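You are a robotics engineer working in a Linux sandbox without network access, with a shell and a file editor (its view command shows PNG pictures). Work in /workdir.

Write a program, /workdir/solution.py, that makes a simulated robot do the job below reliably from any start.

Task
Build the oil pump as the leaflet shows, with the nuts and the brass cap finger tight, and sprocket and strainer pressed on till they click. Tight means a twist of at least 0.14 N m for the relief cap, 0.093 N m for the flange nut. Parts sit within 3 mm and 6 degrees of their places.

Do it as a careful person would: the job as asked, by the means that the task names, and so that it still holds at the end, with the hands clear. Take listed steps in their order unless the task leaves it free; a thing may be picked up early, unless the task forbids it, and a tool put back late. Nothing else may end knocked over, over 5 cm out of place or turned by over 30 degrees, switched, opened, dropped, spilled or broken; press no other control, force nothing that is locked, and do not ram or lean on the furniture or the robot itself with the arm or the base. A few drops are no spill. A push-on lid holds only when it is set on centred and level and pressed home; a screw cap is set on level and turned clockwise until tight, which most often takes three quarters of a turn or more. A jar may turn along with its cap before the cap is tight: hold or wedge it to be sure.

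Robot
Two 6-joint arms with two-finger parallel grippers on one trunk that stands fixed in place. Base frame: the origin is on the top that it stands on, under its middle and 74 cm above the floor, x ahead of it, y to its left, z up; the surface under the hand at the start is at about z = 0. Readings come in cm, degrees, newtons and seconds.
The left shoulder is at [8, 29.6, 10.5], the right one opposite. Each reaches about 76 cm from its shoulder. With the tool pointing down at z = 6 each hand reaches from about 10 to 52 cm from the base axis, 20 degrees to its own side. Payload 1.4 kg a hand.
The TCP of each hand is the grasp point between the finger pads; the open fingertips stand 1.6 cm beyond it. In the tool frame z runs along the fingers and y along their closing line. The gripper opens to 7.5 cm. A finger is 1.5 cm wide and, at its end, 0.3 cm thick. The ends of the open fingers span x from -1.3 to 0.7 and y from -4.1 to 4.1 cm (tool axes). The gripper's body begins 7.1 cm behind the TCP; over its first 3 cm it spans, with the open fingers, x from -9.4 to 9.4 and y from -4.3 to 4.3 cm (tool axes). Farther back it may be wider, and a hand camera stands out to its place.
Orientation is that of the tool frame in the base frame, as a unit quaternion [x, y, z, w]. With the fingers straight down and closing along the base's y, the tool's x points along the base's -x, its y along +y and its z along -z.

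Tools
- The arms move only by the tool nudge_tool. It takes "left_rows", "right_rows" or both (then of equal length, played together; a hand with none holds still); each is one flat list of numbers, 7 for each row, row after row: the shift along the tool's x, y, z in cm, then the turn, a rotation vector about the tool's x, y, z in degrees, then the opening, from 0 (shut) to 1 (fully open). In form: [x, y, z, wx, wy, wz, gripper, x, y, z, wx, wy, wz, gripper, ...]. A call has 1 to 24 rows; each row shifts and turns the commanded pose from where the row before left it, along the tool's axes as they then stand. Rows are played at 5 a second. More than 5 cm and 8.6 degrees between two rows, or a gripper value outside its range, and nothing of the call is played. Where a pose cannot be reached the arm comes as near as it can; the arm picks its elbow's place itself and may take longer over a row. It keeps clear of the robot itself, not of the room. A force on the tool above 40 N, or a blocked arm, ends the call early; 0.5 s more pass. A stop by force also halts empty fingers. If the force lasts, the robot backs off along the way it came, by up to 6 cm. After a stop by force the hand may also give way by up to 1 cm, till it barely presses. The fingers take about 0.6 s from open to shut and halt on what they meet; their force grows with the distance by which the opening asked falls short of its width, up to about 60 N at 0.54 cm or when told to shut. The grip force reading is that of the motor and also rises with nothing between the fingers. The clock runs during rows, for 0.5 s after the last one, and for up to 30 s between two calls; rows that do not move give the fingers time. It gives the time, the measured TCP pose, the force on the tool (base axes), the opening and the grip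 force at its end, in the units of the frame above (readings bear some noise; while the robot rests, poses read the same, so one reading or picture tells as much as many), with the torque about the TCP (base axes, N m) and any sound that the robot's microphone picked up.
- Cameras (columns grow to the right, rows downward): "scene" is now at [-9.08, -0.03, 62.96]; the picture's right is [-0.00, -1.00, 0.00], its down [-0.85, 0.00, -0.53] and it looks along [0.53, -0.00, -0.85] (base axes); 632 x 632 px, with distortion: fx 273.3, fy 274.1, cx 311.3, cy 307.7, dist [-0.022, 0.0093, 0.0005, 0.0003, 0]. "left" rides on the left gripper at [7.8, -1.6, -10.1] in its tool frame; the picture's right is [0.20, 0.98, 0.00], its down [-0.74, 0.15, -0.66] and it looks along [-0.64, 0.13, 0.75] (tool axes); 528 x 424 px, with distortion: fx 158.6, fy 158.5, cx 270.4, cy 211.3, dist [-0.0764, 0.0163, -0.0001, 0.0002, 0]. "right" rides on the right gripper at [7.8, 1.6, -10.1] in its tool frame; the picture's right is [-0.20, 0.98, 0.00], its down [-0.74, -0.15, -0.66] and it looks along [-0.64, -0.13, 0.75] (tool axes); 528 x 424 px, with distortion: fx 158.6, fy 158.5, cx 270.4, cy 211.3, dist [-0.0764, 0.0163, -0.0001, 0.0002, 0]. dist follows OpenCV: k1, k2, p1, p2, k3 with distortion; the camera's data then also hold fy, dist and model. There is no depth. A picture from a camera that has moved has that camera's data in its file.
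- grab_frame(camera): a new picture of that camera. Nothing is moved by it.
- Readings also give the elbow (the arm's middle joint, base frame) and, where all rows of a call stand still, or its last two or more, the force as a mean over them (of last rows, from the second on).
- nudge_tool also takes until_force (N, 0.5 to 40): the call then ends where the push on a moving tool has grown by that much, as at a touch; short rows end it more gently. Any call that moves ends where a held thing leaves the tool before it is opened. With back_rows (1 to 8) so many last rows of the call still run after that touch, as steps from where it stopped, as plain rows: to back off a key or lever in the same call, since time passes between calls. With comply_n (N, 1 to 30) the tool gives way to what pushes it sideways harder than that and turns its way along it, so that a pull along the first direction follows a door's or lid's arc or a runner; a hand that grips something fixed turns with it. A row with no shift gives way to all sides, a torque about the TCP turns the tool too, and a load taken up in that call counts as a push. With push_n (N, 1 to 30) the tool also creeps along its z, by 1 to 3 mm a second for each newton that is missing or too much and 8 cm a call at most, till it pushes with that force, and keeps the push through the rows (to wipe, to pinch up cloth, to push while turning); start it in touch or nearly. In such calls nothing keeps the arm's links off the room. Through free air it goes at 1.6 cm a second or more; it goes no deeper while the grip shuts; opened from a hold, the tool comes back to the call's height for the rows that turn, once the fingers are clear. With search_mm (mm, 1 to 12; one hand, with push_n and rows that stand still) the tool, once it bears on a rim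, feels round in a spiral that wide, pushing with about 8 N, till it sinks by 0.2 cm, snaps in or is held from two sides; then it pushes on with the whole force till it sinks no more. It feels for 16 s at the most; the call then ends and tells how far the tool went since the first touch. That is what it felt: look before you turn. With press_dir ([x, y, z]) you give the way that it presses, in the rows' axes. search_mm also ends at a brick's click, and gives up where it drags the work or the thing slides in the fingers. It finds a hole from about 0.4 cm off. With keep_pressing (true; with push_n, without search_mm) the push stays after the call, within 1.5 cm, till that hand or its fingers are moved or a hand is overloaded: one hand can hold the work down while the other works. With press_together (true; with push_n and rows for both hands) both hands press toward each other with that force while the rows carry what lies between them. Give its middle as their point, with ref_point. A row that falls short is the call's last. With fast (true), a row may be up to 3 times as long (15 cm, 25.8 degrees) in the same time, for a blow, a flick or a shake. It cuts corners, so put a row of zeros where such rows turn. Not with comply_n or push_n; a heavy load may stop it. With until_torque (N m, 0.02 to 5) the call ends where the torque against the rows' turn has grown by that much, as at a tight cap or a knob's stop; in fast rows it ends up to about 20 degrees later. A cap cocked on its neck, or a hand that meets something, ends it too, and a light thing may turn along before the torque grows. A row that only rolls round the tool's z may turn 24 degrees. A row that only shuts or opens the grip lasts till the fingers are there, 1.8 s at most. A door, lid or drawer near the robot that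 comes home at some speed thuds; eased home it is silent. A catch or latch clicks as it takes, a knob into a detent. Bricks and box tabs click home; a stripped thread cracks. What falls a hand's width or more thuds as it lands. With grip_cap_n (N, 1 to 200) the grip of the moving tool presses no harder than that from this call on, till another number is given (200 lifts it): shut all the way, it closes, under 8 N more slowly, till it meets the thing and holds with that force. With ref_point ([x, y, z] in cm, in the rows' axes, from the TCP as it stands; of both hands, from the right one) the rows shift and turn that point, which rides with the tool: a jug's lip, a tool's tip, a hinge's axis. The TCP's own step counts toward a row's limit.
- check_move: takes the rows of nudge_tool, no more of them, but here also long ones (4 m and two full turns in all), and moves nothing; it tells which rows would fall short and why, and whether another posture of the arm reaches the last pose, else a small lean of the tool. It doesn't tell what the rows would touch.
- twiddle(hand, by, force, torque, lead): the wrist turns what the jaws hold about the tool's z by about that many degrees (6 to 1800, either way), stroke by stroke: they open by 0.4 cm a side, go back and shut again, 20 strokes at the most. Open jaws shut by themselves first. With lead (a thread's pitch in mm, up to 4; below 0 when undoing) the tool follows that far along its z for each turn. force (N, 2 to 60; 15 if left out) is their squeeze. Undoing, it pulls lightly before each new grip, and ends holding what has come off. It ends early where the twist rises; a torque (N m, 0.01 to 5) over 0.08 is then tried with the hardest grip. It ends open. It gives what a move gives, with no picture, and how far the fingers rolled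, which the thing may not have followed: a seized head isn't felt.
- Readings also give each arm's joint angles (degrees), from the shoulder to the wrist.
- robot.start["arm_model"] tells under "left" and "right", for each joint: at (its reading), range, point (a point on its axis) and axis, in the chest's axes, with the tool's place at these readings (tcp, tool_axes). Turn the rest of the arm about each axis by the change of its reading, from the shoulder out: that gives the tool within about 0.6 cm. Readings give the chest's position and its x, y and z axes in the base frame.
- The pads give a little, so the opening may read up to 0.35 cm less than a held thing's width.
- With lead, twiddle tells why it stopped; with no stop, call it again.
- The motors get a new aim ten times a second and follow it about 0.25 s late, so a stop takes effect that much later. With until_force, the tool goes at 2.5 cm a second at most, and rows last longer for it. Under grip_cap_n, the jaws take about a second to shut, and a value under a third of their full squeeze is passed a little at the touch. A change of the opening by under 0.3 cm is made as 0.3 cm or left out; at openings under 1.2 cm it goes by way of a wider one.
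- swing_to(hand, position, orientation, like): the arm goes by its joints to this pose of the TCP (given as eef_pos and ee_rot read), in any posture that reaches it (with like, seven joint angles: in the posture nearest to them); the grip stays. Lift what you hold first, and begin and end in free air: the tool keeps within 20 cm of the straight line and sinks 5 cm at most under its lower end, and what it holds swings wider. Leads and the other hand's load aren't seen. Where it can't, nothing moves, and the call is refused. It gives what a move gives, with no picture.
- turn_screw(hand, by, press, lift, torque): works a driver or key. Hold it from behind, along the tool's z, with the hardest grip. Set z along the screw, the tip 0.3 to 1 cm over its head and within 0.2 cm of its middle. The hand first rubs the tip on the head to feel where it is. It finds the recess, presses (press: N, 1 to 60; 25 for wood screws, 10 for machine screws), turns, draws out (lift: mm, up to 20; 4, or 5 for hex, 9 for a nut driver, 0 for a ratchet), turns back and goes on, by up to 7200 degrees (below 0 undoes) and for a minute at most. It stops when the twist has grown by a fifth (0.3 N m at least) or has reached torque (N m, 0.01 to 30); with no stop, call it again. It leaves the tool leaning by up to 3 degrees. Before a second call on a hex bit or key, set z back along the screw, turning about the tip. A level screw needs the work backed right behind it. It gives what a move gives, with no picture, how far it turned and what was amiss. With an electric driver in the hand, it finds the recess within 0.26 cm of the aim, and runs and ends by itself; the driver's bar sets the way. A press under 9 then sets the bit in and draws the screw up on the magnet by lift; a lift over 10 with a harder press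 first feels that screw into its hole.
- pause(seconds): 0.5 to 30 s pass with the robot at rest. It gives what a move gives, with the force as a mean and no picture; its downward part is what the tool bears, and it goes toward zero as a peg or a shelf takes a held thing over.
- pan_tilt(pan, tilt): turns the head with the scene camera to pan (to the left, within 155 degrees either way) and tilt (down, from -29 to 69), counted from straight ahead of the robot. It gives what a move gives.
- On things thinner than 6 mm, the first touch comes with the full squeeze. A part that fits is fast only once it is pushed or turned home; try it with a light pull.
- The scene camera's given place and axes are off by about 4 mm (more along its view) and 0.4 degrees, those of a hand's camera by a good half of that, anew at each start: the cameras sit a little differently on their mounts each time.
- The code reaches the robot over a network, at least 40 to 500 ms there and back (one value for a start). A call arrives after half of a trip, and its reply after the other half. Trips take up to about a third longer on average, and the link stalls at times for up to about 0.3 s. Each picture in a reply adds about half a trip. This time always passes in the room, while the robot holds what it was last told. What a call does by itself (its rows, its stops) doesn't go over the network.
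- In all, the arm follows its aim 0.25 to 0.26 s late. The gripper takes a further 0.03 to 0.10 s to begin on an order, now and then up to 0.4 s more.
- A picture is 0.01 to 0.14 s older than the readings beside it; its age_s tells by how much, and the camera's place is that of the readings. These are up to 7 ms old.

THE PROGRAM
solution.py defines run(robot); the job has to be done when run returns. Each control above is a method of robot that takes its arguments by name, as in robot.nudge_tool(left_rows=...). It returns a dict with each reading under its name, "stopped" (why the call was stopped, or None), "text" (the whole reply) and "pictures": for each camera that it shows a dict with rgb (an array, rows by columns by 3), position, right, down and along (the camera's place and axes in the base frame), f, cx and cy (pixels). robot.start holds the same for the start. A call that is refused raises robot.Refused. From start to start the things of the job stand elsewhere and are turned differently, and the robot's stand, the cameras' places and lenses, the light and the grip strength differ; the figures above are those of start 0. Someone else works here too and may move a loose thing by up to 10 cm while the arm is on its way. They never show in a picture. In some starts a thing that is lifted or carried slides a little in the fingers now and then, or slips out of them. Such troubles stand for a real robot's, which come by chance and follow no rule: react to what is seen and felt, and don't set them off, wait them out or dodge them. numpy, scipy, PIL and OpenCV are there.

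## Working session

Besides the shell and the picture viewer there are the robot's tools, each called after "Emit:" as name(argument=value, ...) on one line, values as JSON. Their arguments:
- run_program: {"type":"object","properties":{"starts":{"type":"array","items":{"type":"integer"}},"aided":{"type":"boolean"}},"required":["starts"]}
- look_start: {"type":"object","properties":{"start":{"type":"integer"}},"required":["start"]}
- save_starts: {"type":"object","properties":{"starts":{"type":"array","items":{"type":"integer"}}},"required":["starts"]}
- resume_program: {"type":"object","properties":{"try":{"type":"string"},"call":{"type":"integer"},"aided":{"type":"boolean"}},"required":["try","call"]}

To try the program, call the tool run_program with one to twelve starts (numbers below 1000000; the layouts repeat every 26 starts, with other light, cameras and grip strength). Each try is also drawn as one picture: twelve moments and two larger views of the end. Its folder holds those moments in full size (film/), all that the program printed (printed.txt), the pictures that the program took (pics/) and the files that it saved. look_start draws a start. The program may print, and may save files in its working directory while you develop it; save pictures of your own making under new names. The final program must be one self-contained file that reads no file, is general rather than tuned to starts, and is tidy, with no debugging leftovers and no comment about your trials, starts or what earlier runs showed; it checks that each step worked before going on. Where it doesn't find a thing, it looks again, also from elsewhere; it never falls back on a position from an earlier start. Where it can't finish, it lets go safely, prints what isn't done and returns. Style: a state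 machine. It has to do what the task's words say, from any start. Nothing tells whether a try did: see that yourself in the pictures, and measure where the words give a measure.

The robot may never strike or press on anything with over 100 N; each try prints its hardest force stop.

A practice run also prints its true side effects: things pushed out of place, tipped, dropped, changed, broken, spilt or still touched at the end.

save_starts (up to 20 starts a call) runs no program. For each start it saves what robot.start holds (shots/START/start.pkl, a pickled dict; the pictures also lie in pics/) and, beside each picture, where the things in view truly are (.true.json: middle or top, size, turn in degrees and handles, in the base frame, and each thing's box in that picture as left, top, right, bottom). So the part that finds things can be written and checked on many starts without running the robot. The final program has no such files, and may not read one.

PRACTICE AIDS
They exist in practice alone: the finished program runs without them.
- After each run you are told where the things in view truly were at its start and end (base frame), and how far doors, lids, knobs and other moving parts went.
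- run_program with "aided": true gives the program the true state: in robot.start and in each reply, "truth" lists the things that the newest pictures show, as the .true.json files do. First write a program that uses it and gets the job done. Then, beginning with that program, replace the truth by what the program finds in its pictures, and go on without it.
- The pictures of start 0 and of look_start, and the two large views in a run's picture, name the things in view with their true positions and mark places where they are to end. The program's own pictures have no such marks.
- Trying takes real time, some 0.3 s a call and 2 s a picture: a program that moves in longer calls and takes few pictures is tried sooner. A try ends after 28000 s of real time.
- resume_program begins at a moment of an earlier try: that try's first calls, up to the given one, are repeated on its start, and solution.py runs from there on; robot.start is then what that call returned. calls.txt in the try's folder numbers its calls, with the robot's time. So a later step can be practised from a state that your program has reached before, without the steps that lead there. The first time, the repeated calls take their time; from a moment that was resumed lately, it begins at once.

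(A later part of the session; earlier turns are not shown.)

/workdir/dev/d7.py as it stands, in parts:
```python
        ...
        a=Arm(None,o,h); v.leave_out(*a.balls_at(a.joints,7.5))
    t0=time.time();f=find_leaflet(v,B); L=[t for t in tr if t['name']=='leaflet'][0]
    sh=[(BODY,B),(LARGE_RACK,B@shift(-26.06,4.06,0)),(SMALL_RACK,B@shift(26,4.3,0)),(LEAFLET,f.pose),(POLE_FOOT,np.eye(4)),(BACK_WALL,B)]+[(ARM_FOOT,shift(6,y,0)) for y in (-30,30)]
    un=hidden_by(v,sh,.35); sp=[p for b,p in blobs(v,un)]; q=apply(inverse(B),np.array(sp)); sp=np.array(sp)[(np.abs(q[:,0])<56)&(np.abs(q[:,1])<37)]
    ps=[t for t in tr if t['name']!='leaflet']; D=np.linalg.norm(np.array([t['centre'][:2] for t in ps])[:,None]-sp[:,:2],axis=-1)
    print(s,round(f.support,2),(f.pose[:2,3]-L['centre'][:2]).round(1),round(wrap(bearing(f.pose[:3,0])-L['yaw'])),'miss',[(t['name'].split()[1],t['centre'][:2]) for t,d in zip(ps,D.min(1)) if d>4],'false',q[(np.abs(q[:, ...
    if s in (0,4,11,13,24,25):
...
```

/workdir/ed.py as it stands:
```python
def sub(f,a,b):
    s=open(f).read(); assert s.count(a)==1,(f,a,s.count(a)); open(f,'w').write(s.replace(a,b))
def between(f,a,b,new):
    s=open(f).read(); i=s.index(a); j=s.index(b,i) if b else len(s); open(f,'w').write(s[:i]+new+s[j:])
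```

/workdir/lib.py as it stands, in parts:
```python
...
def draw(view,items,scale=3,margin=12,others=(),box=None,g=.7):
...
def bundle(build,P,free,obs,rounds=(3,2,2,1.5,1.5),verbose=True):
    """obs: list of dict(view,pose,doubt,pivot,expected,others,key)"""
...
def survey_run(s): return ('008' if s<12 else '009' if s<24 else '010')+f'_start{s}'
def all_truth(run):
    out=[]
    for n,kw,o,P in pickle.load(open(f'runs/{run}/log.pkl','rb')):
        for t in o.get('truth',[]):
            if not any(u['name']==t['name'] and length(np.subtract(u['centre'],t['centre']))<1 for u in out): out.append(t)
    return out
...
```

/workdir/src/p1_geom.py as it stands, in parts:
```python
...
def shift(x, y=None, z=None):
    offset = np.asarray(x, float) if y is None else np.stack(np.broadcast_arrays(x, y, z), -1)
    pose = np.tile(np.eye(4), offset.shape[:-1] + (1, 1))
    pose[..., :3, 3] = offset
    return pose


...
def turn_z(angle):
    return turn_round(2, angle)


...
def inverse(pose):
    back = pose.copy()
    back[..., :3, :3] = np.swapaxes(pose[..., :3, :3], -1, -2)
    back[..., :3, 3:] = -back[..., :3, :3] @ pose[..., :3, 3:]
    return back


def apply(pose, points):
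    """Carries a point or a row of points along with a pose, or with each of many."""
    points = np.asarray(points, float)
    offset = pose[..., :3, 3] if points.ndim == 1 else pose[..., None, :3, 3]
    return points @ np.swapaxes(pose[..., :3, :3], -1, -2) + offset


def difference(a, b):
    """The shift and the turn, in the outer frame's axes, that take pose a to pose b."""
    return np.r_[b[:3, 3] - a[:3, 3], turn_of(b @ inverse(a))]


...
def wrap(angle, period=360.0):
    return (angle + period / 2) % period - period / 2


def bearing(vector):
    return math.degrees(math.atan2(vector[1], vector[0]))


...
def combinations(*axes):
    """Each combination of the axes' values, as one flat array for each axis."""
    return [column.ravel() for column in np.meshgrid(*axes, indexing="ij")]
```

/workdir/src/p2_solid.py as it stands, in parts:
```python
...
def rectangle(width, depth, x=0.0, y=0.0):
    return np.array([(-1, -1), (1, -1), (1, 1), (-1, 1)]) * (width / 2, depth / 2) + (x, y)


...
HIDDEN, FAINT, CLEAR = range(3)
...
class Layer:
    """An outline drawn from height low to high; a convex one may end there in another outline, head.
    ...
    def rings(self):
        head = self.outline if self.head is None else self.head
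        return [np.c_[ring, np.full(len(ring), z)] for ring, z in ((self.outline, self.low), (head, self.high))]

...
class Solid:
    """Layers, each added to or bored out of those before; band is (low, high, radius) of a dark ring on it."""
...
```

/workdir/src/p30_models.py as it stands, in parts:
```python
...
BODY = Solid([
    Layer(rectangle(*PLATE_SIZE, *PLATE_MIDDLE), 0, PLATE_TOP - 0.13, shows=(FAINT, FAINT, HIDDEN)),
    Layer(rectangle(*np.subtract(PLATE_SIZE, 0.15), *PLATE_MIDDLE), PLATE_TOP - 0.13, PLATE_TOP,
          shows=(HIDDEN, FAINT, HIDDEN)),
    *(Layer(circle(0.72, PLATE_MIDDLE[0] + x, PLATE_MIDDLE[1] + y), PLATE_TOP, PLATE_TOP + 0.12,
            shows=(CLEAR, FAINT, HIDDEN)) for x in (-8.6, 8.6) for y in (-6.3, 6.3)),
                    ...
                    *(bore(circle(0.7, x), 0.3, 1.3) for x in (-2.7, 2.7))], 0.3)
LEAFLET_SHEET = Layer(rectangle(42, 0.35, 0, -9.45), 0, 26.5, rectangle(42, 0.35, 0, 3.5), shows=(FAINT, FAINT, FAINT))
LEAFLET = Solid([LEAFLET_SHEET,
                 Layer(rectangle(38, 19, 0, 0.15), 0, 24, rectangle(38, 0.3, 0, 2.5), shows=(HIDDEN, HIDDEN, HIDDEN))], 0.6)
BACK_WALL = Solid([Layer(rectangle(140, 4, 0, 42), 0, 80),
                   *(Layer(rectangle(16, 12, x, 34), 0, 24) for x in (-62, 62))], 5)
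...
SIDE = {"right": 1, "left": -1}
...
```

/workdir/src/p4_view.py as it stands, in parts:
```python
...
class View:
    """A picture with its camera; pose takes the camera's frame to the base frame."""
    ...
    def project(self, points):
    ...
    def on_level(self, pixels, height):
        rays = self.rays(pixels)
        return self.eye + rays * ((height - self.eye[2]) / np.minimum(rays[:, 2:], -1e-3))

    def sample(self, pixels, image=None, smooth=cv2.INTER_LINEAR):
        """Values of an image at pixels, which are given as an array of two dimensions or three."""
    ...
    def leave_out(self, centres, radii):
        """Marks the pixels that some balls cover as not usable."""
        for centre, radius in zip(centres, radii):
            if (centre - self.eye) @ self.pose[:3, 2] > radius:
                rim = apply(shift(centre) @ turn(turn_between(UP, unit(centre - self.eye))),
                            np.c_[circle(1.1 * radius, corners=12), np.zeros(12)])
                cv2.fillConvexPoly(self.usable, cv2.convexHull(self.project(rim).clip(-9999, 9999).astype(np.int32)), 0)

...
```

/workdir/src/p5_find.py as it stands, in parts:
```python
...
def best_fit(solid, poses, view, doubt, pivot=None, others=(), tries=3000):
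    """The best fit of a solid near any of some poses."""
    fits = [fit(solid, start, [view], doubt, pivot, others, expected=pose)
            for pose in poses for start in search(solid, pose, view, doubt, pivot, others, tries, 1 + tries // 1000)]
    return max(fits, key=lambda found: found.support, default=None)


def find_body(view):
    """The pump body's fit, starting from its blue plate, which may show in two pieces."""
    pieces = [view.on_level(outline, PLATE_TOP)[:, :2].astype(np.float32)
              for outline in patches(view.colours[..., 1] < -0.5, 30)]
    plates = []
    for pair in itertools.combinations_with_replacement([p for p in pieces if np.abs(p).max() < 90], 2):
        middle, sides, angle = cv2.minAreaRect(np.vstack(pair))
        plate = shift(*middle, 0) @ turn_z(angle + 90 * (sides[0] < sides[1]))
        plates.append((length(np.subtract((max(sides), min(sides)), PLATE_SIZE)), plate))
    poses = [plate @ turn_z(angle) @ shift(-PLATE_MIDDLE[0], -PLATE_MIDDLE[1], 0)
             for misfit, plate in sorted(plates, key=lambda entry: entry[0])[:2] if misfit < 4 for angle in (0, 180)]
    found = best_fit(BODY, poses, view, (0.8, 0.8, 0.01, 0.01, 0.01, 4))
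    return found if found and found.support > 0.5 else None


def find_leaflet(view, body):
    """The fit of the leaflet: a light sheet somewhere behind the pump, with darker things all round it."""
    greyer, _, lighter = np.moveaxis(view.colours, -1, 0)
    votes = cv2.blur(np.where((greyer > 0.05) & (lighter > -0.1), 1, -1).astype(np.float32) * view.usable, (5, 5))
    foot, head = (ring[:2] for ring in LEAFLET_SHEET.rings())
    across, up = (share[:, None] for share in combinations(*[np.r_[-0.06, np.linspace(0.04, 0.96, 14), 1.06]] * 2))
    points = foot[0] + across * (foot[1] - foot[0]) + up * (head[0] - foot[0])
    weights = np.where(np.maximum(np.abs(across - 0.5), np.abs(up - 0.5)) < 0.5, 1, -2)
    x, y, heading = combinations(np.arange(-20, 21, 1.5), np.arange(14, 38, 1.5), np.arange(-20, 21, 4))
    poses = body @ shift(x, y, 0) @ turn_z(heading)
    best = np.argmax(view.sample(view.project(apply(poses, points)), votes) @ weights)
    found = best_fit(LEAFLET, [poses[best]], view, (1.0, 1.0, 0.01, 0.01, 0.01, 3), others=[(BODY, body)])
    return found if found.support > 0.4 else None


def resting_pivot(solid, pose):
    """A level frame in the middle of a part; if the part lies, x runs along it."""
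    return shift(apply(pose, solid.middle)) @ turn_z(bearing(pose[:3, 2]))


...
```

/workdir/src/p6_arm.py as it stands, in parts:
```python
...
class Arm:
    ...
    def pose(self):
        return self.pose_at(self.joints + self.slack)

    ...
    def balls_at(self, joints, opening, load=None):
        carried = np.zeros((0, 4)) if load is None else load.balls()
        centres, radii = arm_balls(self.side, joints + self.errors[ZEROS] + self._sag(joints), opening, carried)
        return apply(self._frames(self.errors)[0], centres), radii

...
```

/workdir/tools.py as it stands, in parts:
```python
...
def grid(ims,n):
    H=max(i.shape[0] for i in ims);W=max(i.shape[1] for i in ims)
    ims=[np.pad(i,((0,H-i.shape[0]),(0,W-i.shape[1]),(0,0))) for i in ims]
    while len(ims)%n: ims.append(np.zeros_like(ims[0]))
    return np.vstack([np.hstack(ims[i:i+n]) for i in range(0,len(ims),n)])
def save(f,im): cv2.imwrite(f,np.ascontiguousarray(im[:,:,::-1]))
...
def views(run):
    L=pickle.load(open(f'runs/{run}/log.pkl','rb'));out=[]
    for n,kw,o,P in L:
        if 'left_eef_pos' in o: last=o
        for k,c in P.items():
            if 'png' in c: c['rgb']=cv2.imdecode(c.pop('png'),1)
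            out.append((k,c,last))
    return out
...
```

```bash
cd /workdir && python3 - <<'E'
from lib import *
obs=[]
for s in range(26):
    tr=all_truth(survey_run(s)); L=[t for t in tr if t['name']=='leaflet']
    if s==0: print([(t['name'],t['size']) for t in tr if 'can' in t['name'] or 'bottle' in t['name'] or 'grease' in t['name']])
    if not L: continue
    V=views(survey_run(s)); v=View(V[10][1]);o=V[10][2]
    for h in SIDE:
        a=Arm(None,o,h); v.leave_out(*a.balls_at(a.joints,7.5))
    T=shift(*L[0]['centre'][:2],0)@turn_z(L[0]['yaw']); B=find_body(v).pose
    f=find_leaflet(v,B); sh=LEAFLET_SHEET.rings()
    # refine 4 corners by free 6-dof fit
    g=best_fit(LEAFLET,[f.pose],v,(1,1,1,4,1,1))
    px=v.project(apply(g.pose,np.r_[sh[0][:2],sh[1][:2]]))
    print(s,round(g.support,2),apply(inverse(T),v.on_level(px[:2],0))[:,:2].round(1).ravel(),apply(inverse(T),v.on_level(px[2:],26.5))[:,:2].round(1).ravel())
    if s in (0,2,24): obs.append(draw(v,[(LEAFLET,T)],480)); obs.append(draw(v,[(LEAFLET,f.pose)],480))
save('tmp/a.png',grid(obs[0::2]+obs[1::2],3))
E
```

```text
[('white grease can', [6.5, 6.2, 19.4]), ('white grease can cap', [6.1, 6.1, 3.6])]
0 0.88 [-20.6  -9.5  22.3  -8.9] [-20.8   5.3  21.8   5.5]
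1 0.88 [-21.4  -9.1  21.5  -9.1] [-21.3   5.3  21.3   5.7]
2 0.9 [-21.7  -7.9  21.   -7.5] [-20.8   5.7  21.4   5.3]
3 0.75 [-20.4  -8.   21.6  -7.3] [-20.6   5.2  21.6   5.4]
5 0.79 [-20.9  -8.1  21.2  -7.8] [-21.    5.2  21.1   5.3]
6 0.73 [-21.2  -6.4  21.6  -6.6] [-21.5   7.7  21.8   8. ]
7 0.79 [-20.8  -7.7  21.2  -7.8] [-20.8   5.3  21.4   5.2]
8 0.82 [-20.5  -8.5  21.8  -9. ] [-20.5   4.5  21.9   4.6]
9 0.76 [-20.4  -8.9  21.6  -8.9] [-20.5   3.9  21.5   4.2]
10 0.76 [-20.9  -8.2  21.2  -8.6] [-20.8   5.1  21.3   4.7]
11 0.88 [-22.8  -8.5  20.4  -8.1] [-23.9   6.4  19.8   7. ]
12 0.73 [-20.8 -10.4  21.   -9.9] [-21.2   1.4  20.4   3.9]
13 0.88 [-21.8  -8.3  20.9  -8.6] [-22.4   6.   20.7   6.3]
14 0.83 [-21.8  -9.3  20.7  -9.4] [-22.1   4.4  20.7   4.6]
16 0.68 [-20.3  -8.1  22.2  -7.9] [-20.6   5.6  22.4   6.2]
17 0.79 [-21.4  -8.9  20.5 -10. ] [-21.1   3.5  20.6   3.5]
18 0.91 [-20.8  -9.3  21.7  -9.7] [-21.1   4.7  21.6   4.6]
19 0.83 [-21.9  -7.1  20.6  -6.5] [-22.4   6.8  20.6   6.8]
20 0.75 [-21.5  -8.5  20.9  -9.4] [-21.2   4.8  21.    4.4]
21 0.79 [-21.6  -7.8  21.1  -8.5] [-21.7   6.4  21.2   6.3]
22 0.95 [-20.9 -10.5  20.7 -10.5] [-19.3   2.6  21.    3.1]
24 0.98 [-21.   -9.6  21.2  -9.1] [-21.6   4.7  19.7   4.9]
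25 0.9 [-21.8  -8.8  20.7  -7.7] [-21.5   5.   20.7   5.3]
```

View /workdir/tmp/a.png

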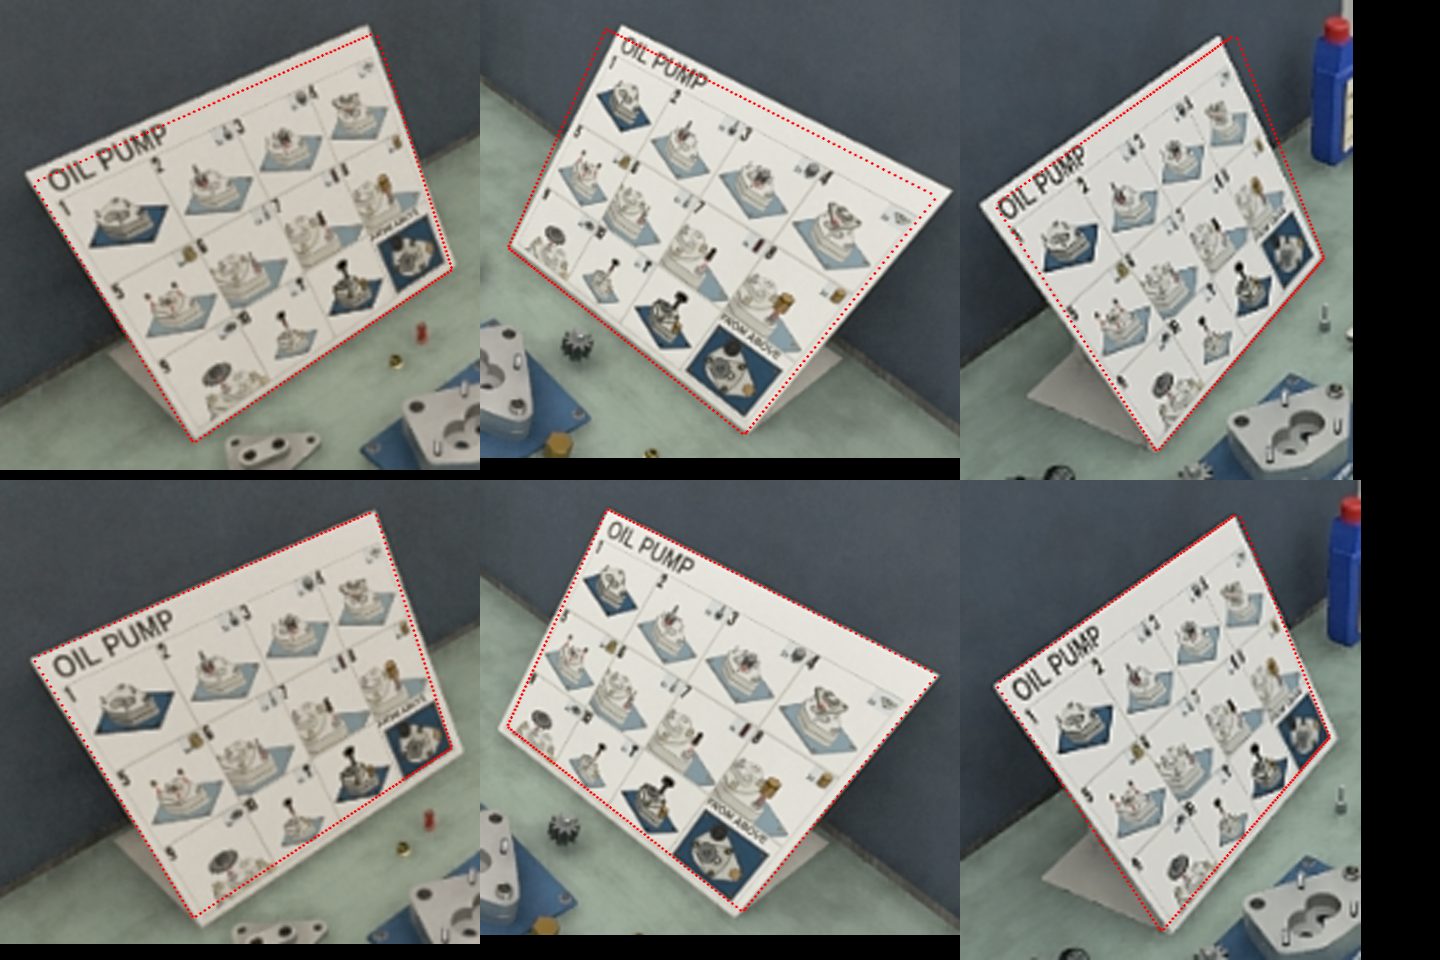

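```bash
cd /workdir && python3 - <<'E'
from lib import *
obs=[]
def build(p): return Solid([Layer(rectangle(p['w'], 0.35, 0, p['f']), 0, p['h'], rectangle(p['w'], 0.35, 0, p['y']), shows=(FAINT, FAINT, FAINT))],.6)
P=dict(w=42,f=-9.7,h=28.3,y=2.)
S=build(P)
for s in range(26):
    tr=all_truth(survey_run(s)); L=[t for t in tr if t['name']=='leaflet']
    if not L: continue
    V=views(survey_run(s)); v=View(V[10][1]);o=V[10][2]
    for h in SIDE:
        a=Arm(None,o,h); v.leave_out(*a.balls_at(a.joints,7.5))
    T=shift(*L[0]['centre'][:2],0)@turn_z(L[0]['yaw'])
    d=(.4,.4,.4,.3,.3,.3)
    f=best_fit(S,[T],v,d,shift(v.eye))
    obs.append(dict(view=v,pose=f.pose,expected=T,doubt=d,pivot=shift(v.eye)))
print(bundle(build,P,list(P),obs,(3,3,2,2,2,2,1.5,1.5)),[round(o['support'],2) for o in obs])
E
```

```text
3 0.707 0.795 | 3 0.731 0.759 | 2 0.778 0.467 | 2 0.789 0.348 | 2 0.799 0.338 | 2 0.815 0.397 | 1.5 0.84 0.308 | 1.5 0.86 0.339 | 
{'w': 41.784, 'f': -9.774, 'h': 26.759, 'y': 3.6} [0.8, 0.82, 0.8, 0.84, 0.88, 0.91, 0.87, 0.89, 0.91, 0.9, 0.8, 0.85, 0.9, 0.94, 0.86, 0.91, 0.84, 0.94, 0.89, 0.88, 0.75, 0.73, 0.86]
```

```bash
cd /workdir && cat > tmp/l.py <<'E'
import sys; sys.path.insert(0,'/workdir')
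from lib import *
obs=[]
def build(p): return Solid([Layer(rectangle(p['w'], 0.35, 0, p['f']), 0, p['h'], rectangle(p['w'], 0.35, 0, p['y']), shows=(FAINT, FAINT, FAINT))],.6)
P=dict(w=42,f=-9.7,h=26.3,y=4.9)
S=build(P)
for s in range(26):
    tr=all_truth(survey_run(s)); L=[t for t in tr if t['name']=='leaflet']
    if not L: continue
    V=views(survey_run(s)); v=View(V[10][1]);o=V[10][2]
    for h in SIDE:
        a=Arm(None,o,h); v.leave_out(*a.balls_at(a.joints,7.5))
    T=shift(*L[0]['centre'][:2],0)@turn_z(L[0]['yaw'])
    d=(.4,.4,.4,.3,.3,.3)
    f=best_fit(S,[T],v,d,shift(v.eye))
    obs.append(dict(view=v,pose=f.pose,expected=T,doubt=d,pivot=shift(v.eye)))
print(bundle(build,P,list(P),obs,(3,3,2,2,2,2,1.5,1.5)),[round(o['support'],2) for o in obs])
E
python3 tmp/l.py
```

```text
3 0.957 0.235 | 3 0.972 0.155 | 2 0.977 0.094 | 2 0.978 0.072 | 2 0.978 0.06 | 2 0.978 0.051 | 1.5 0.977 0.042 | 1.5 0.978 0.036 | 
{'w': 42.216, 'f': -9.383, 'h': 26.118, 'y': 5.61} [0.99, 0.98, 0.99, 0.98, 0.98, 0.98, 0.98, 0.97, 0.99, 0.98, 0.96, 0.98, 0.93, 0.99, 0.95, 0.98, 0.97, 0.99, 0.98, 0.99, 0.99, 0.98, 0.99]
```

```bash
cd /workdir && python3 - <<'E'
from ed import *
between('src/p30_models.py','LEAFLET_SHEET = ','BACK_WALL','''LEAFLET_SHEET = Layer(rectangle(42.2, 0.35, 0, -9.4), 0, 26.1, rectangle(42.2, 0.35, 0, 5.6), shows=(FAINT, FAINT, FAINT))
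LEAFLET = Solid([LEAFLET_SHEET,
                 Layer(rectangle(38, 19, 0, 0.2), 0, 24, rectangle(38, 0.3, 0, 4.7), shows=(HIDDEN, HIDDEN, HIDDEN))], 0.6)
''')
sub('src/p5_find.py','found.support > 0.4 else','found.support > 0.7 else')
sub('dev/d7.py',"; L=[t for t in tr if t['name']=='leaflet'][0]","")
sub('dev/d7.py',"(f.pose[:2,3]-L['centre'][:2]).round(1),round(wrap(bearing(f.pose[:3,0])-L['yaw'])),","")
sub('dev/d7.py',"t['name']!='leaflet'","t['name']!='leaflet' and 'grease' not in t['name'] and 'engine' not in t['name']")
E
python3 dev/d7.py
```

```text
Traceback (most recent call last):
  File "/workdir/dev/d7.py", line 10, in <module>
    sh=[(BODY,B),(LARGE_RACK,B@shift(-26.06,4.06,0)),(SMALL_RACK,B@shift(26,4.3,0)),(LEAFLET,f.pose),(POLE_FOOT,np.eye(4)),(BACK_WALL,B)]+[(ARM_FOOT,shift(6,y,0)) for y in (-30,30)]
                                                                                             ^^^^^^
AttributeError: 'NoneType' object has no attribute 'pose'
```

```bash
cd /workdir && python3 - <<'E'
from lib import *
import lib
old=lib.best_fit
def bf(S,poses,*a,**k):
    f=old(S,poses,*a,**k)
    if S is LEAFLET: print(difference(T,poses[0]).round(1),difference(T,f.pose).round(1),round(f.support,2),f.count)
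    return f
lib.best_fit=bf
for s in range(0,26,2):
    tr=all_truth(survey_run(s)); L=[t for t in tr if t['name']=='leaflet']
    if not L: continue
    V=views(survey_run(s)); v=View(V[10][1]);o=V[10][2]
    B=find_body(v).pose
    for h in SIDE:
        a=Arm(None,o,h); v.leave_out(*a.balls_at(a.joints,7.5))
    T=shift(*L[0]['centre'][:2],0)@turn_z(L[0]['yaw']); find_leaflet(v,B)
E
```

```text
[ 1.3 -0.2  0.  -0.   0.  -0.2] [ 0.6 -0.3  0.  -0.  -0.  -0.6] 0.69 240
[-0.3 -0.5 -0.   0.   0.  -0.3] [ 0.4 -0.5  0.   0.   0.  -0. ] 0.9 241
[ 2.  -0.5  0.  -0.  -0.  -2.8] [ 3.4  0.4  0.  -0.  -0.   0.6] 0.79 240
[ 0.1 -1.1  0.   0.  -0.  -3.2] [ 0.8 -0.9  0.   0.  -0.  -0.7] 0.58 240
[ 0.9 -0.2 -0.   0.   0.  -0.1] [ 0.2 -0.2  0.   0.   0.  -0.4] 0.96 240
[ 0.4  0.9 -0.  -0.   0.   0.7] [-0.6  0.3 -0.  -0.   0.   0.7] 0.6 240
[-0.5 -0.3 -0.  -0.   0.  -2.9] [ 0.1  0.4 -0.  -0.   0.  -0.1] 0.96 225
[ 0.8 -1.8  0.  -0.  -0.  -1. ] [ 1.4 -1.5  0.  -0.  -0.   0.6] 0.63 240
[-0.1 -1.8 -0.  -0.   0.   0.6] [-0.  -0.4 -0.  -0.   0.   0.2] 0.96 164
[ 0.7 -0.  -0.   0.   0.  -2.1] [ 0.   0.1 -0.   0.   0.  -0.2] 0.97 240
[-0.5  1.3 -0.  -0.   0.  -1.3] [-2.2  0.7 -0.  -0.   0.   0.7] 0.64 241
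[-0.1 -0.  -0.   0.   0.   1. ] [ 0.   0.1 -0.   0.   0.   0.8] 0.93 240
```

```bash
cd /workdir && python3 - <<'E'
from ed import *
between('src/p30_models.py','LEAFLET_SHEET = ','BACK_WALL','''LEAFLET_SHEET = Layer(rectangle(42.2, 0.35), 0, 26.1, rectangle(42.2, 0.35, 0, 15), shows=(FAINT, FAINT, FAINT))
LEAFLET = Solid([LEAFLET_SHEET,
                 Layer(rectangle(38, 19, 0, 9.6), 0, 24, rectangle(38, 0.3, 0, 14.1), shows=(HIDDEN, HIDDEN, HIDDEN))], 0.6)
''')
between('src/p5_find.py','    x, y, heading = combinations(np.arange(-20','def resting_pivot','''    x, y, heading = combinations(np.arange(-20, 21, 1.5), np.arange(6, 30, 1.5), np.arange(-20, 21, 4))
    poses = body @ shift(x, y, 0) @ turn_z(heading)
    best = np.argmax(view.sample(view.project(apply(poses, points)), votes) @ weights)
    found = best_fit(LEAFLET, [poses[best]], view, (1.0, 1.0, 0.6, 0.4, 0.4, 3), others=[(BODY, body)])
    foot = view.on_level([view.project(found.pose[:3, 3])], 0)[0]
    return shift(foot) @ turn_z(bearing(found.pose[:3, 0])) if found.support > 0.65 else None


''')
sub('src/p5_find.py','The fit of the leaflet:','The pose of the leaflet:')
sub('src/p5_find.py',"The pump body's fit,","The pump body's pose,")
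sub('src/p5_find.py',"return found if found and","return found.pose if found and")
s=open('dev/d7.py').read().replace('find_body(v).pose','find_body(v)').replace('f.pose','f').replace('round(f.support,2),',"[(apply(f,(0,9.4,0))-t['centre'])[:2].round(1) for t in tr if t['name']=='leaflet'],");open('dev/d7.py','w').write(s)
E
python3 dev/d7.py
```

```text
0 [array([ 0.6, -0.3])] miss [] false [[-43.0, -36.0], [-21.0, 34.0], [-22.0, 27.0]] 0.4
1 [array([ 0.2, -0.2])] miss [] false [] 0.4
2 [array([ 0.4, -0.4])] miss [] false [[47.0, -32.0], [21.0, 35.0]] 0.4
3 [array([ 0.5, -0.6])] miss [('spring', [43.9, 1.8])] false [] 0.4
4 [] miss [('shaft', [49.5, 51.1])] false [] 0.4
5 [array([ 0.6, -0. ])] miss [] false [] 0.3
6 [array([ 2. , -0.2])] miss [] false [] 0.4
7 [array([ 0.3, -0.4])] miss [] false [] 0.4
8 [array([ 0.8, -0.7])] miss [] false [] 0.4
9 [array([ 0.7, -0.6])] miss [] false [] 0.4
10 [array([ 0.2, -0.2])] miss [('nut', [47.2, -21.8])] false [[-17.0, 17.0]] 0.4
11 [array([1.2, 1.5])] miss [('strainer', [6.4, 76.4])] false [[50.0, -36.0], [14.0, 28.0]] 0.4
12 [array([-0.6,  0.1])] miss [] false [] 0.4
13 [array([0.9, 0.7])] miss [('shaft', [24.5, 80.4])] false [[4.0, 11.0]] 0.4
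14 [array([0.1, 0.3])] miss [('shaft', [26.2, 78.3])] false [] 0.4
15 [] miss [('shaft', [20.8, 78.0])] false [] 0.4
16 [array([ 0.5, -1. ])] miss [] false [[-29.0, -1.0]] 0.3
17 [array([-0.6,  0.3])] miss [] false [] 0.4
18 [array([-0. , -0.4])] miss [('cover', [52.7, 58.5]), ('nut', [40.9, 18.6]), ('sprocket', [21.8, 75.2])] false [[-13.0, 13.0], [-42.0, 2.0], [14.0, 30.0]] 0.4
19 [array([1.2, 0.9])] miss [('shaft', [36.2, 71.1]), ('shaft', [34.5, 65.3]), ('sprocket', [59.2, 73.4]), ('strainer', [25.7, 56.2])] false [[-21.0, -9.0]] 0.5
20 [array([0. , 0.2])] miss [] false [[51.0, 31.0]] 0.4
21 [array([1. , 0.2])] miss [('sprocket', [18.9, 73.9])] false [[-48.0, 8.0]] 0.4
22 [array([-0.6,  0.8])] miss [('shaft', [59.1, 48.3])] false [[50.0, -24.0], [21.0, 33.0]] 0.4
23 [] miss [] false [[-17.0, 17.0]] 0.4
24 [array([0.1, 0.2])] miss [] false [[-54.0, -35.0], [-10.0, 16.0], [-10.0, 20.0], [1.0, 12.0], [48.0, 32.0]] 0.4
25 [array([0.5, 0.2])] miss [('sprocket', [62.2, 38.8])] false [[39.0, -31.0]] 0.4
```

View /workdir/tmp/a.png

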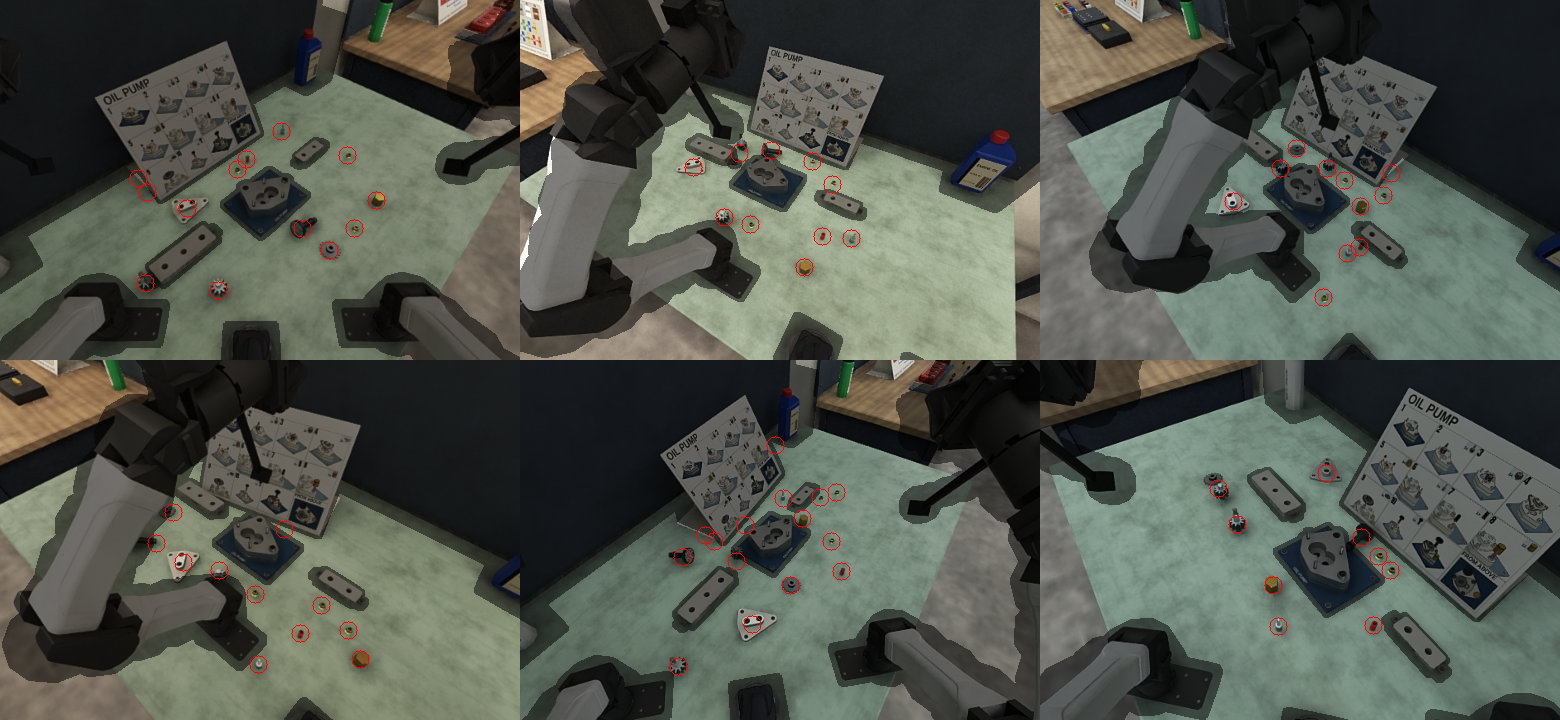

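```bash
cd /workdir && df -h . | tail -1; du -sh runs; ls runs/018_start26; ls runs/018_start26/pics | wc -l; ls runs/018_start26/pics | head -8; head -5 runs/018_start26/calls.txt | cut -c1-200; python3 - <<'E'
from lib import *
V=views('018_start26');print(len(V))
fs=sorted(glob.glob('runs/018_start26/pics/*.png'));print(len(fs),fs[-2:],np.abs(cv2.imread(fs[-1])[:,:,::-1].astype(int)-V[-1][1]['rgb']).max() if cv2.imread(fs[-1]).shape==V[-1][1]['rgb'].shape else None)
L=pickle.load(open('runs/018_start26/log.pkl','rb'))
for n,kw,o,P in L:
    if 'out of reach' in o['text']: print(o['text'][:300],o['text'][-300:]);break
print({n:(list(o.keys()),list(P)) for n,kw,o,P in L if n in('grab_frame','pan_tilt')})
E
grep -v "^   *look" runs/017_start8/trace.txt | tail -60 | cut -c1-230
```

```text
/dev/vda        252G  3.7G   78G   5% /
2.0G	runs
calls.txt
film
film.png
insp.pkl
log.pkl
pics
printed.txt
solution.py
trace.txt
84
000_left.json
000_left.png
000_right.json
000_right.png
000_scene.json
000_scene.png
003_left.json
003_left.png
1 1.7 s nudge_tool
2 2.7 s nudge_tool
3 2.9 s grab_frame
4 4.4 s nudge_tool
5 4.7 s grab_frame
42
42 ['runs/018_start26/pics/148_scene.png', 'runs/018_start26/pics/150_right.png'] 0
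t: 50.0
left_eef_pos: [15.26, 25.45, 12.47]
left_ee_rot: [0.336, 0.932, -0.047, 0.127]
left_contact_force: [-0.6, -1.2, 1.9]
left_ft_torque: [0.02, 0.0, 0.02]
left_grip_width: 7.5
left_gripper_force: 0.1
left_joint angles: [25.7, -43.0, 0.0, 130.6, 77.4, 86.2, -13.4]
left_elbow: [-8.39, 36.89, 29.8] per_force: 0.2
right_joint angles: [0.1, -34.8, 0.0, 99.6, 50.4, 90.0, -0.4]
right_elbow: [-7.11, -30.02, 32.21]
left joints allow a turn about the tool's z of: [30.0, 0.0]
chest position: [0.01, 0.01, 10.51]
chest axes: [[1.0, 0.0, 0.0], [0.0, 1.0, 0.0], [0.0, 0.0, 1.0]]
head pan, tilt: [0.0, 54.1]
{'grab_frame': (['stopped', 'text', 'taken', 'truth'], ['right']), 'pan_tilt': (['stopped', 'text', 't', 'left_eef_pos', 'left_ee_rot', 'left_contact_force', 'left_ft_torque', 'left_grip_width', 'left_gripper_force', 'left_joint angles', 'left_elbow', 'right_eef_pos', 'right_ee_rot', 'right_contact_force', 'right_ft_torque', 'right_grip_width', 'right_gripper_force', 'right_joint angles', 'right_elbow', 'chest position', 'chest axes', 'head pan, tilt', 'truth'], [])}
6 [-0.05, -0.14, 0.67, 0.78, -1.34, 0.11] [0.7, 0.5, 7.6, 0.05, 0.02, -0.03] [] ([38.8, -2.4, 7.0], -90.0, 1)
8 [-0.06, -0.12, 0.63, 0.94, -1.54, 0.13] [-2.1, -2.4, 7.3, 0.12, -0.01, 0.11] [] ([38.8, -2.4, 7.0], -90.0, 2)
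span -95.0 115.0
0 [0.1, 0.09, 0.74, 0.88, -0.07, -79.81] [0.09, 0.09, 0.34, 0.63, -0.57, 0.24] [2.8, 1.1, 1.1, 0.07, -0.02, 0.02] 2.58 155.0 []
    back [-0.21, 0.05, 0.87, -0.16, -0.12, 100.32]
([38.9, -2.3, 7.1], -170.0, 0) 6.8
1 [0.08, -0.02, 0.78, 0.86, -0.0, -80.05] [0.04, 0.12, 0.4, 0.68, -0.82, 0.14] [1.8, 1.3, 1.5, 0.08, -0.02, 0.04] 2.58 164.5 []
    back [-0.13, 0.02, 0.85, -0.08, -0.36, 100.2]
2 [0.15, -0.11, 0.75, 0.96, 0.14, -80.18] [0.05, -0.02, 0.42, 0.72, -0.53, -0.03] [-2.8, -2.1, 0.6, 0.06, -0.05, 0.07] 2.58 172.5 []
    back [-0.22, 0.07, 0.73, -0.39, -0.19, 100.13]
3 [0.13, -0.05, 0.63, 0.94, 0.15, -79.96] [0.06, 0.01, 0.35, 0.72, -0.52, 0.07] [-5.5, -5.1, 1.0, 0.05, -0.05, 0.01] 2.58 181.1 []
    back [-0.18, 0.04, 0.76, -0.14, -0.12, 100.11]
([39.0, -2.2, 6.8], 10.0, 1) 11.37
4 [0.25, -0.22, 0.56, 0.61, -0.58, -80.08] [0.24, -0.15, 0.34, 0.08, -0.99, 0.13] [2.4, 2.2, 1.0, -0.06, -0.08, 0.09] 2.58 190.0 []
    back [-0.16, 0.17, 0.67, -0.37, -0.15, 100.03]
5 [0.12, -0.14, 0.53, 0.53, -0.56, -79.6] [0.0, -0.01, 0.35, 0.02, -0.78, 0.51] [-6.2, -4.7, 0.1, -0.04, -0.09, 0.08] 2.58 199.4 []
    back [-0.25, 0.11, 0.58, -0.37, -0.16, 100.09]
6 [0.12, -0.14, 0.46, 0.69, -0.54, -79.6] [0.13, -0.17, 0.33, 0.14, -0.85, 0.25] [-5.3, -6.3, 0.2, -0.01, -0.02, 0.09] 2.58 208.0 []
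    back [-0.19, -0.11, 0.56, -0.37, -0.12, 99.97]
([39.0, -2.2, 6.5], -170.0, 0) 13.88
7 [0.17, -0.14, 0.44, 0.8, -0.23, -79.56] [0.08, -0.03, 0.37, 0.46, -0.8, 0.56] [2.2, 2.4, 1.8, -0.05, 0.04, 0.08] 2.58 217.8 []
    back [-0.28, 0.08, 0.53, -0.28, 0.02, 100.24]
8 [0.13, -0.11, 0.42, 1.02, -0.54, -79.54] [-0.0, 0.01, 0.39, 0.37, -1.06, 0.58] [2.6, 2.2, 0.7, -0.3, 0.37, 0.09] 2.58 226.6 []
    back [-0.24, -0.0, 0.4, -0.24, -0.05, 99.87]
9 [0.18, -0.23, 0.31, 0.67, -0.54, -79.75] [0.1, -0.15, 0.33, 0.13, -0.84, 0.27] [-6.1, -5.7, -0.6, 0.03, -0.06, 0.08] 2.58 235.8 []
    back [-0.24, -0.03, 0.32, -0.31, 0.2, 99.89]
([39.0, -2.2, 6.3], 10.0, 0) 14.03
the right arm was stopped: stopped in row 4 (right hand): the torque grew by the amount asked; the commanded pose is now the measured one
10 [0.08, 0.2, 0.16, 0.33, -0.91, 35.54] [0.0, 0.0, 0.0, 0.0, 0.0, 0.0] [-0.9, -1.2, 0.7, 0.13, 0.11, -0.19] 2.58 243.1 ['stopped in row 4 (right hand): the torque grew by the amount asked; the commanded pose is now the measured o
48.54 [0.07, 0.16, 0.17, 0.11, -0.13, 50.06] 0.03 2.55 []
([39.0, -2.2, 6.3], -40.0, 0)
46.54 [0.11, 0.12, 0.17, 0.03, -0.1, 47.9] 0.05 2.55 []
44.54 [0.08, 0.15, 0.19, 0.16, -0.17, 46.21] 0.08 2.55 []
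42.54 [0.11, 0.13, 0.19, 0.04, -0.04, 44.09] 0.1 2.55 []
([39.0, -2.2, 6.3], -46.0, 0)
40.54 [0.08, 0.15, 0.2, 0.19, -0.1, 42.25] 0.1 2.55 []
38.54 [0.12, 0.12, 0.19, 0.07, -0.14, 40.55] 0.13 2.55 []
36.54 [0.12, 0.13, 0.19, 0.08, -0.11, 38.61] 0.13 2.55 []
([39.0, -2.2, 6.3], -51.0, 0)
34.54 [0.13, 0.1, 0.19, 0.1, -0.09, 36.59] 0.2 2.55 []
32.54 [0.1, 0.14, 0.19, 0.15, -0.18, 34.74] 0.19 2.55 []
30.54 [0.06, 0.19, 0.18, 0.16, -0.17, 32.92] 0.19 2.55 []
([39.0, -2.2, 6.3], -57.0, 0)
28.54 [0.07, 0.19, 0.17, 0.08, -0.2, 31.03] 0.22 2.55 []
26.54 [0.09, 0.18, 0.17, 0.1, -0.05, 28.87] 0.22 2.55 []
24.54 [0.11, 0.14, 0.18, -0.01, -0.1, 27.19] 0.26 2.55 []
([39.0, -2.2, 6.3], -63.0, 0)
22.54 [0.09, 0.17, 0.18, -0.05, -0.09, 24.95] 0.28 2.55 []
20.54 [0.1, 0.16, 0.18, -0.05, -0.04, 24.08] 0.45 2.55 []
18.54 [0.12, 0.14, 0.17, -0.18, -0.16, 23.48] 0.68 2.55 []
([39.0, -2.2, 6.3], -66.0, 0)
16.54 [0.14, 0.11, 0.17, -0.13, -0.34, 22.66] 0.85 2.55 []
14.54 [0.17, 0.08, 0.17, -0.29, -0.44, 21.48] 0.98 2.58 []
12.54 [0.15, 0.05, 0.18, -0.28, -0.33, 19.52] 0.98 2.61 []
([39.0, -2.2, 6.3], -66.0, 0)
10.54 [0.14, -0.04, 0.18, -0.32, -0.36, 17.41] 0.94 2.64 []
8.54 [0.1, -0.04, 0.18, -0.4, -0.27, 15.41] 0.98 2.7 []
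6.54 [0.07, -0.08, 0.18, -0.55, -0.06, 12.76] 0.88 2.73 []
([39.0, -2.2, 6.3], -66.0, 0)
([39.0, -2.2, 6.3], -66.0, 0)
```

```bash
cd /workdir && python3 - <<'E'
from lib import *
seen=0
for d in sorted(glob.glob('runs/018*')):
  L=pickle.load(open(d+'/log.pkl','rb'))
  for i,(n,kw,o,P) in enumerate(L):
    if 'out of reach' in o['text']:
        seen+=1
        if seen<6: print(d,i,[l for l in o['text'].split('\n') if 'reach' in l],[k for k in o if not k.startswith(('left_','right_'))], [len(v)//7 for k,v in kw.items() if 'rows' in k])
print(seen)
E
grep -v "^   *look" runs/015_start5/trace.txt | tail -42 | cut -c1-200;  grep -v "^   *look" runs/017_start8/trace.txt | head -40 | cut -c1-200
```

```text
runs/018_start26 32 ["left hand out of reach, approached as far as the arm can: row 13 (row 13: the arm would meet the robot's body; short by 0.8 cm and 0.0 degrees)"] ['stopped', 'text', 't', 'left hand out of reach, approached as far as the arm can', "left joints allow a turn about the tool's z of", 'chest position', 'chest axes', 'head pan, tilt', 'truth'] [14]
runs/018_start29 34 ["left hand out of reach, approached as far as the arm can: row 10 (row 10: the arm would meet the robot's body; short by 1.1 cm and 5.0 degrees)"] ['stopped', 'text', 't', 'left hand out of reach, approached as far as the arm can', "left joints allow a turn about the tool's z of", 'chest position', 'chest axes', 'head pan, tilt', 'truth'] [13]
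runs/018_start29 47 ["right hand out of reach, approached as far as the arm can: row 15 (row 15: the arm would meet the robot's body; short by 2.2 cm and 7.0 degrees)"] ['stopped', 'text', 't', 'right hand out of reach, approached as far as the arm can', "right joints allow a turn about the tool's z of", 'chest position', 'chest axes', 'head pan, tilt', 'truth'] [16]
runs/018_start39 33 ["left hand out of reach, approached as far as the arm can: row 3 (row 3: the arm would meet the robot's body; short by 1.9 cm and 3.0 degrees)"] ['stopped', 'text', 't', 'left hand out of reach, approached as far as the arm can', "left joints allow a turn about the tool's z of", 'chest position', 'chest axes', 'head pan, tilt', 'truth'] [4]
runs/018_start39 37 ["left hand out of reach, approached as far as the arm can: row 10 (row 10: the arm would meet the robot's body; short by 0.5 cm and 2.0 degrees)"] ['stopped', 'text', 't', 'left hand out of reach, approached as far as the arm can', "left joints allow a turn about the tool's z of", 'chest position', 'chest axes', 'head pan, tilt', 'truth'] [10]
8
right [0.18, -0.13, 0.08, -0.52, -0.9, 5.32, 0.32, -0.68, -0.36, -0.05, -0.9, -0.01, -0.06, -0.01, 0.15, -0.02, 0.11]
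left [0.37, 0.24, 0.21, 2.16, 0.25, -0.89, 1.31, 0.07, -0.33, 0.06, -0.81, 0.0, -0.01, 0.01, -0.07, 0.1, -0.03]
the left arm has no free way
the left arm has no free way
the left arm has no free way
the left arm has no free way
the left arm has no free way
the left arm has no free way
the left arm has no free way
the right arm has no free way
the right arm has no free way
the right arm has no free way
the right arm has no free way
the right arm has no free way
the right arm has no free way
the right arm has no free way
right [-0.26, -0.12, -0.55, -1.7, 0.2, 2.51, -0.75, -0.38, -0.34, -0.0, -0.82, -0.0, -0.04, 0.0, 0.18, -0.07, 0.02]
left [0.94, 0.35, -0.29, 1.36, 2.41, 0.58, 0.85, -0.33, -0.3, 0.13, -0.8, -0.02, -0.02, 0.04, 0.01, 0.05, 0.01]
relief piston left lean 15.0 [-0.12, -0.12, 4.74] 2.4 3.34 [26.99, 52.03, 45.52, 65.99, 88.13, 3.35] [43.87, 38.19, 63.27, 62.39, 90.68, 13.6] 1.19
   see relief piston 0.48 [0.6, -0.55, 0.0, 0.0, 0.0, -0.0]
   see relief piston 0.36 [-0.01, 0.06, 0.01, -0.03, 0.01, 0.0]
   miss [-0.02, 0.16, -0.14, 0.28, 0.24, 0.31]
   grip 0.46 0.6 49.1 [-0.05, 0.0, -0.02]
   inhand 0.57 94 [0.15, -0.01, 0.04] [0.06, 0.57, -0.02] [0.05, 0.02, 0.07, 0.28, 0.94, 0.3]
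  aligned [-0.01, 0.02, 3.23, -0.15, 0.01, 0.02] ([39.0, -2.1, 8.1], -76.0, 1)
   [0.02, -0.04, 2.63, -0.07, 0.13, 0.03] [0.08, 0.06, 0.03] [1.5, -1.5, 1.4, 0.04, 0.04, 0.02]
   [0.03, -0.07, 2.61, -0.33, -0.07, 0.02] [0.07, 0.05, 0.51] [0.9, -1.9, 3.6, 0.04, -0.01, 0.01]
   [0.01, -0.12, 2.55, -0.66, -0.35, -0.01] [0.02, 0.01, 0.95] [1.9, -1.5, 6.0, 0.08, 0.03, -0.05]
   inhand 0.58 93 [0.03, 0.0, 0.0] [0.0, 0.07, 0.0] [0.05, 0.02, 0.07, 0.28, 0.94, 0.3]
[0.05, -0.07, 2.63, -0.44, -0.34, 0.12] ([39.0, -2.2, 7.5], -76.0, 1)
2 [0.03, -0.05, 2.64, -0.35, -0.21, 0.11] [-0.9, -1.2, 1.3, 0.01, 0.01, 0.0] [] ([39.0, -2.2, 7.5], -76.0, 1)
3 [0.01, -0.04, 2.6, -0.27, -0.1, 0.1] [-0.9, 0.6, 2.0, 0.01, -0.01, 0.06] [] ([39.0, -2.2, 7.5], -76.0, 1)
4 [0.02, -0.04, 2.57, -0.29, -0.1, 0.11] [-1.0, 1.1, 3.4, -0.02, -0.06, 0.01] [] ([39.0, -2.2, 7.5], -76.0, 1)
5 [0.03, -0.01, 2.54, -0.39, -0.08, 0.11] [-6.3, 4.4, 1.8, 0.0, -0.1, 0.07] [] ([39.0, -2.2, 7.5], -76.0, 1)
6 [-0.04, 0.03, 2.22, -0.02, 0.39, 0.03] [-5.1, 3.5, 2.2, -0.02, -0.08, 0.02] [] ([39.0, -2.2, 7.2], -76.0, 1)
8 [-0.01, 0.03, 1.86, 0.2, 0.46, 0.02] [-3.5, 3.0, 5.2, 0.01, 0.03, -0.04] [] ([39.0, -2.2, 6.8], -76.0, 1)
10 [0.01, 0.08, 0.93, 0.62, 0.69, 0.05] [2.2, -2.1, 6.1, -0.01, 0.03, -0.01] [] ([39.0, -2.2, 5.9], -76.0, 0)
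([39.0, -2.2, 5.9], -76.0, 0)
relief spring right lean 15.0 [-0.16, 0.0, 2.32] 3.0 4.99 [31.45, -19.18, 143.43, 44.26, 94.04, 15.2] [39.3, 33.7, 70.33, 63.6, 91.72, 6.67] 0.64
   see relief spring 0.75 [0.38, -0.37, -0.01, -0.0, -0.0, 0.0]
   see relief spring 0.64 [-0.01, 0.09, -0.04, 0.04, -0.03, -0.0]
   miss [-0.06, -0.09, -0.05, 0.0, 0.12, -0.16]
   grip 1.13 1.2 12.2 [0.09, 0.0, -0.04]
   inhand 0.69 51 [-0.06, -0.01, -0.03] [0.02, 0.0, -0.01] [0.04, 0.02, 0.06, 0.3, 0.93, 0.3]
  aligned [-0.03, 0.01, 2.45, 0.06, 0.26, 0.07] ([38.9, -2.2, 9.6], 30.0, 0)
   [0.05, 0.07, 2.1, 0.13, 0.17, 0.07] [-0.03, 0.08, 0.21] [0.6, 0.0, 0.5, 0.0, -0.02, -0.01]
   [0.01, 0.01, 1.53, 0.0, 0.25, 0.05] [-0.07, 0.03, 0.15] [0.9, 1.5, 1.1, 0.0, 0.03, 0.01]
   [0.08, 0.07, 1.03, 0.01, 0.24, 0.04] [0.0, 0.09, 0.15] [-0.1, -0.6, 0.6, -0.02, 0.04, -0.01]
   [0.04, 0.02, 0.27, -0.09, 0.42, 0.04] [-0.02, 0.03, -0.11] [-3.9, -3.0, -1.2, -0.03, 0.04, 0.0]
   [0.05, 0.03, -0.09, -0.02, 0.33, 0.04] [-0.02, 0.03, 0.03] [1.9, 2.1, 2.1, -0.05, 0.04, -0.02]
   [0.05, 0.02, -0.11, 0.19, 0.02, 0.03] [-0.05, 0.04, 0.5] [0.3, -0.1, 3.4, -0.06, 0.03, 0.02]
   [0.05, 0.03, -0.12, 0.47, -0.28, 0.05] [-0.05, 0.03, 0.99] [0.5, -0.8, 5.7, -0.04, 0.02, -0.06]
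   inhand 0.63 45 [-0.04, -0.01, -0.01] [0.02, -0.16, -0.01] [0.05, 0.02, 0.06, 0.3, 0.93, 0.3]
[0.04, 0.0, -0.1, 0.49, -0.32, 0.06] ([38.9, -2.3, 7.1], 30.0, 1)
2 [0.03, -0.02, -0.09, 0.59, -0.52, 0.05] [1.8, 1.4, 3.3, -0.04, 0.03, -0.02] [] ([38.9, -2.3, 7.0], 30.0, 1)
3 [0.03, -0.02, -0.12, 0.59, -0.53, 0.05] [2.6, 2.3, 6.9, 0.0, 0.07, -0.02] [] ([38.9, -2.3, 7.0], 30.0, 1)
```

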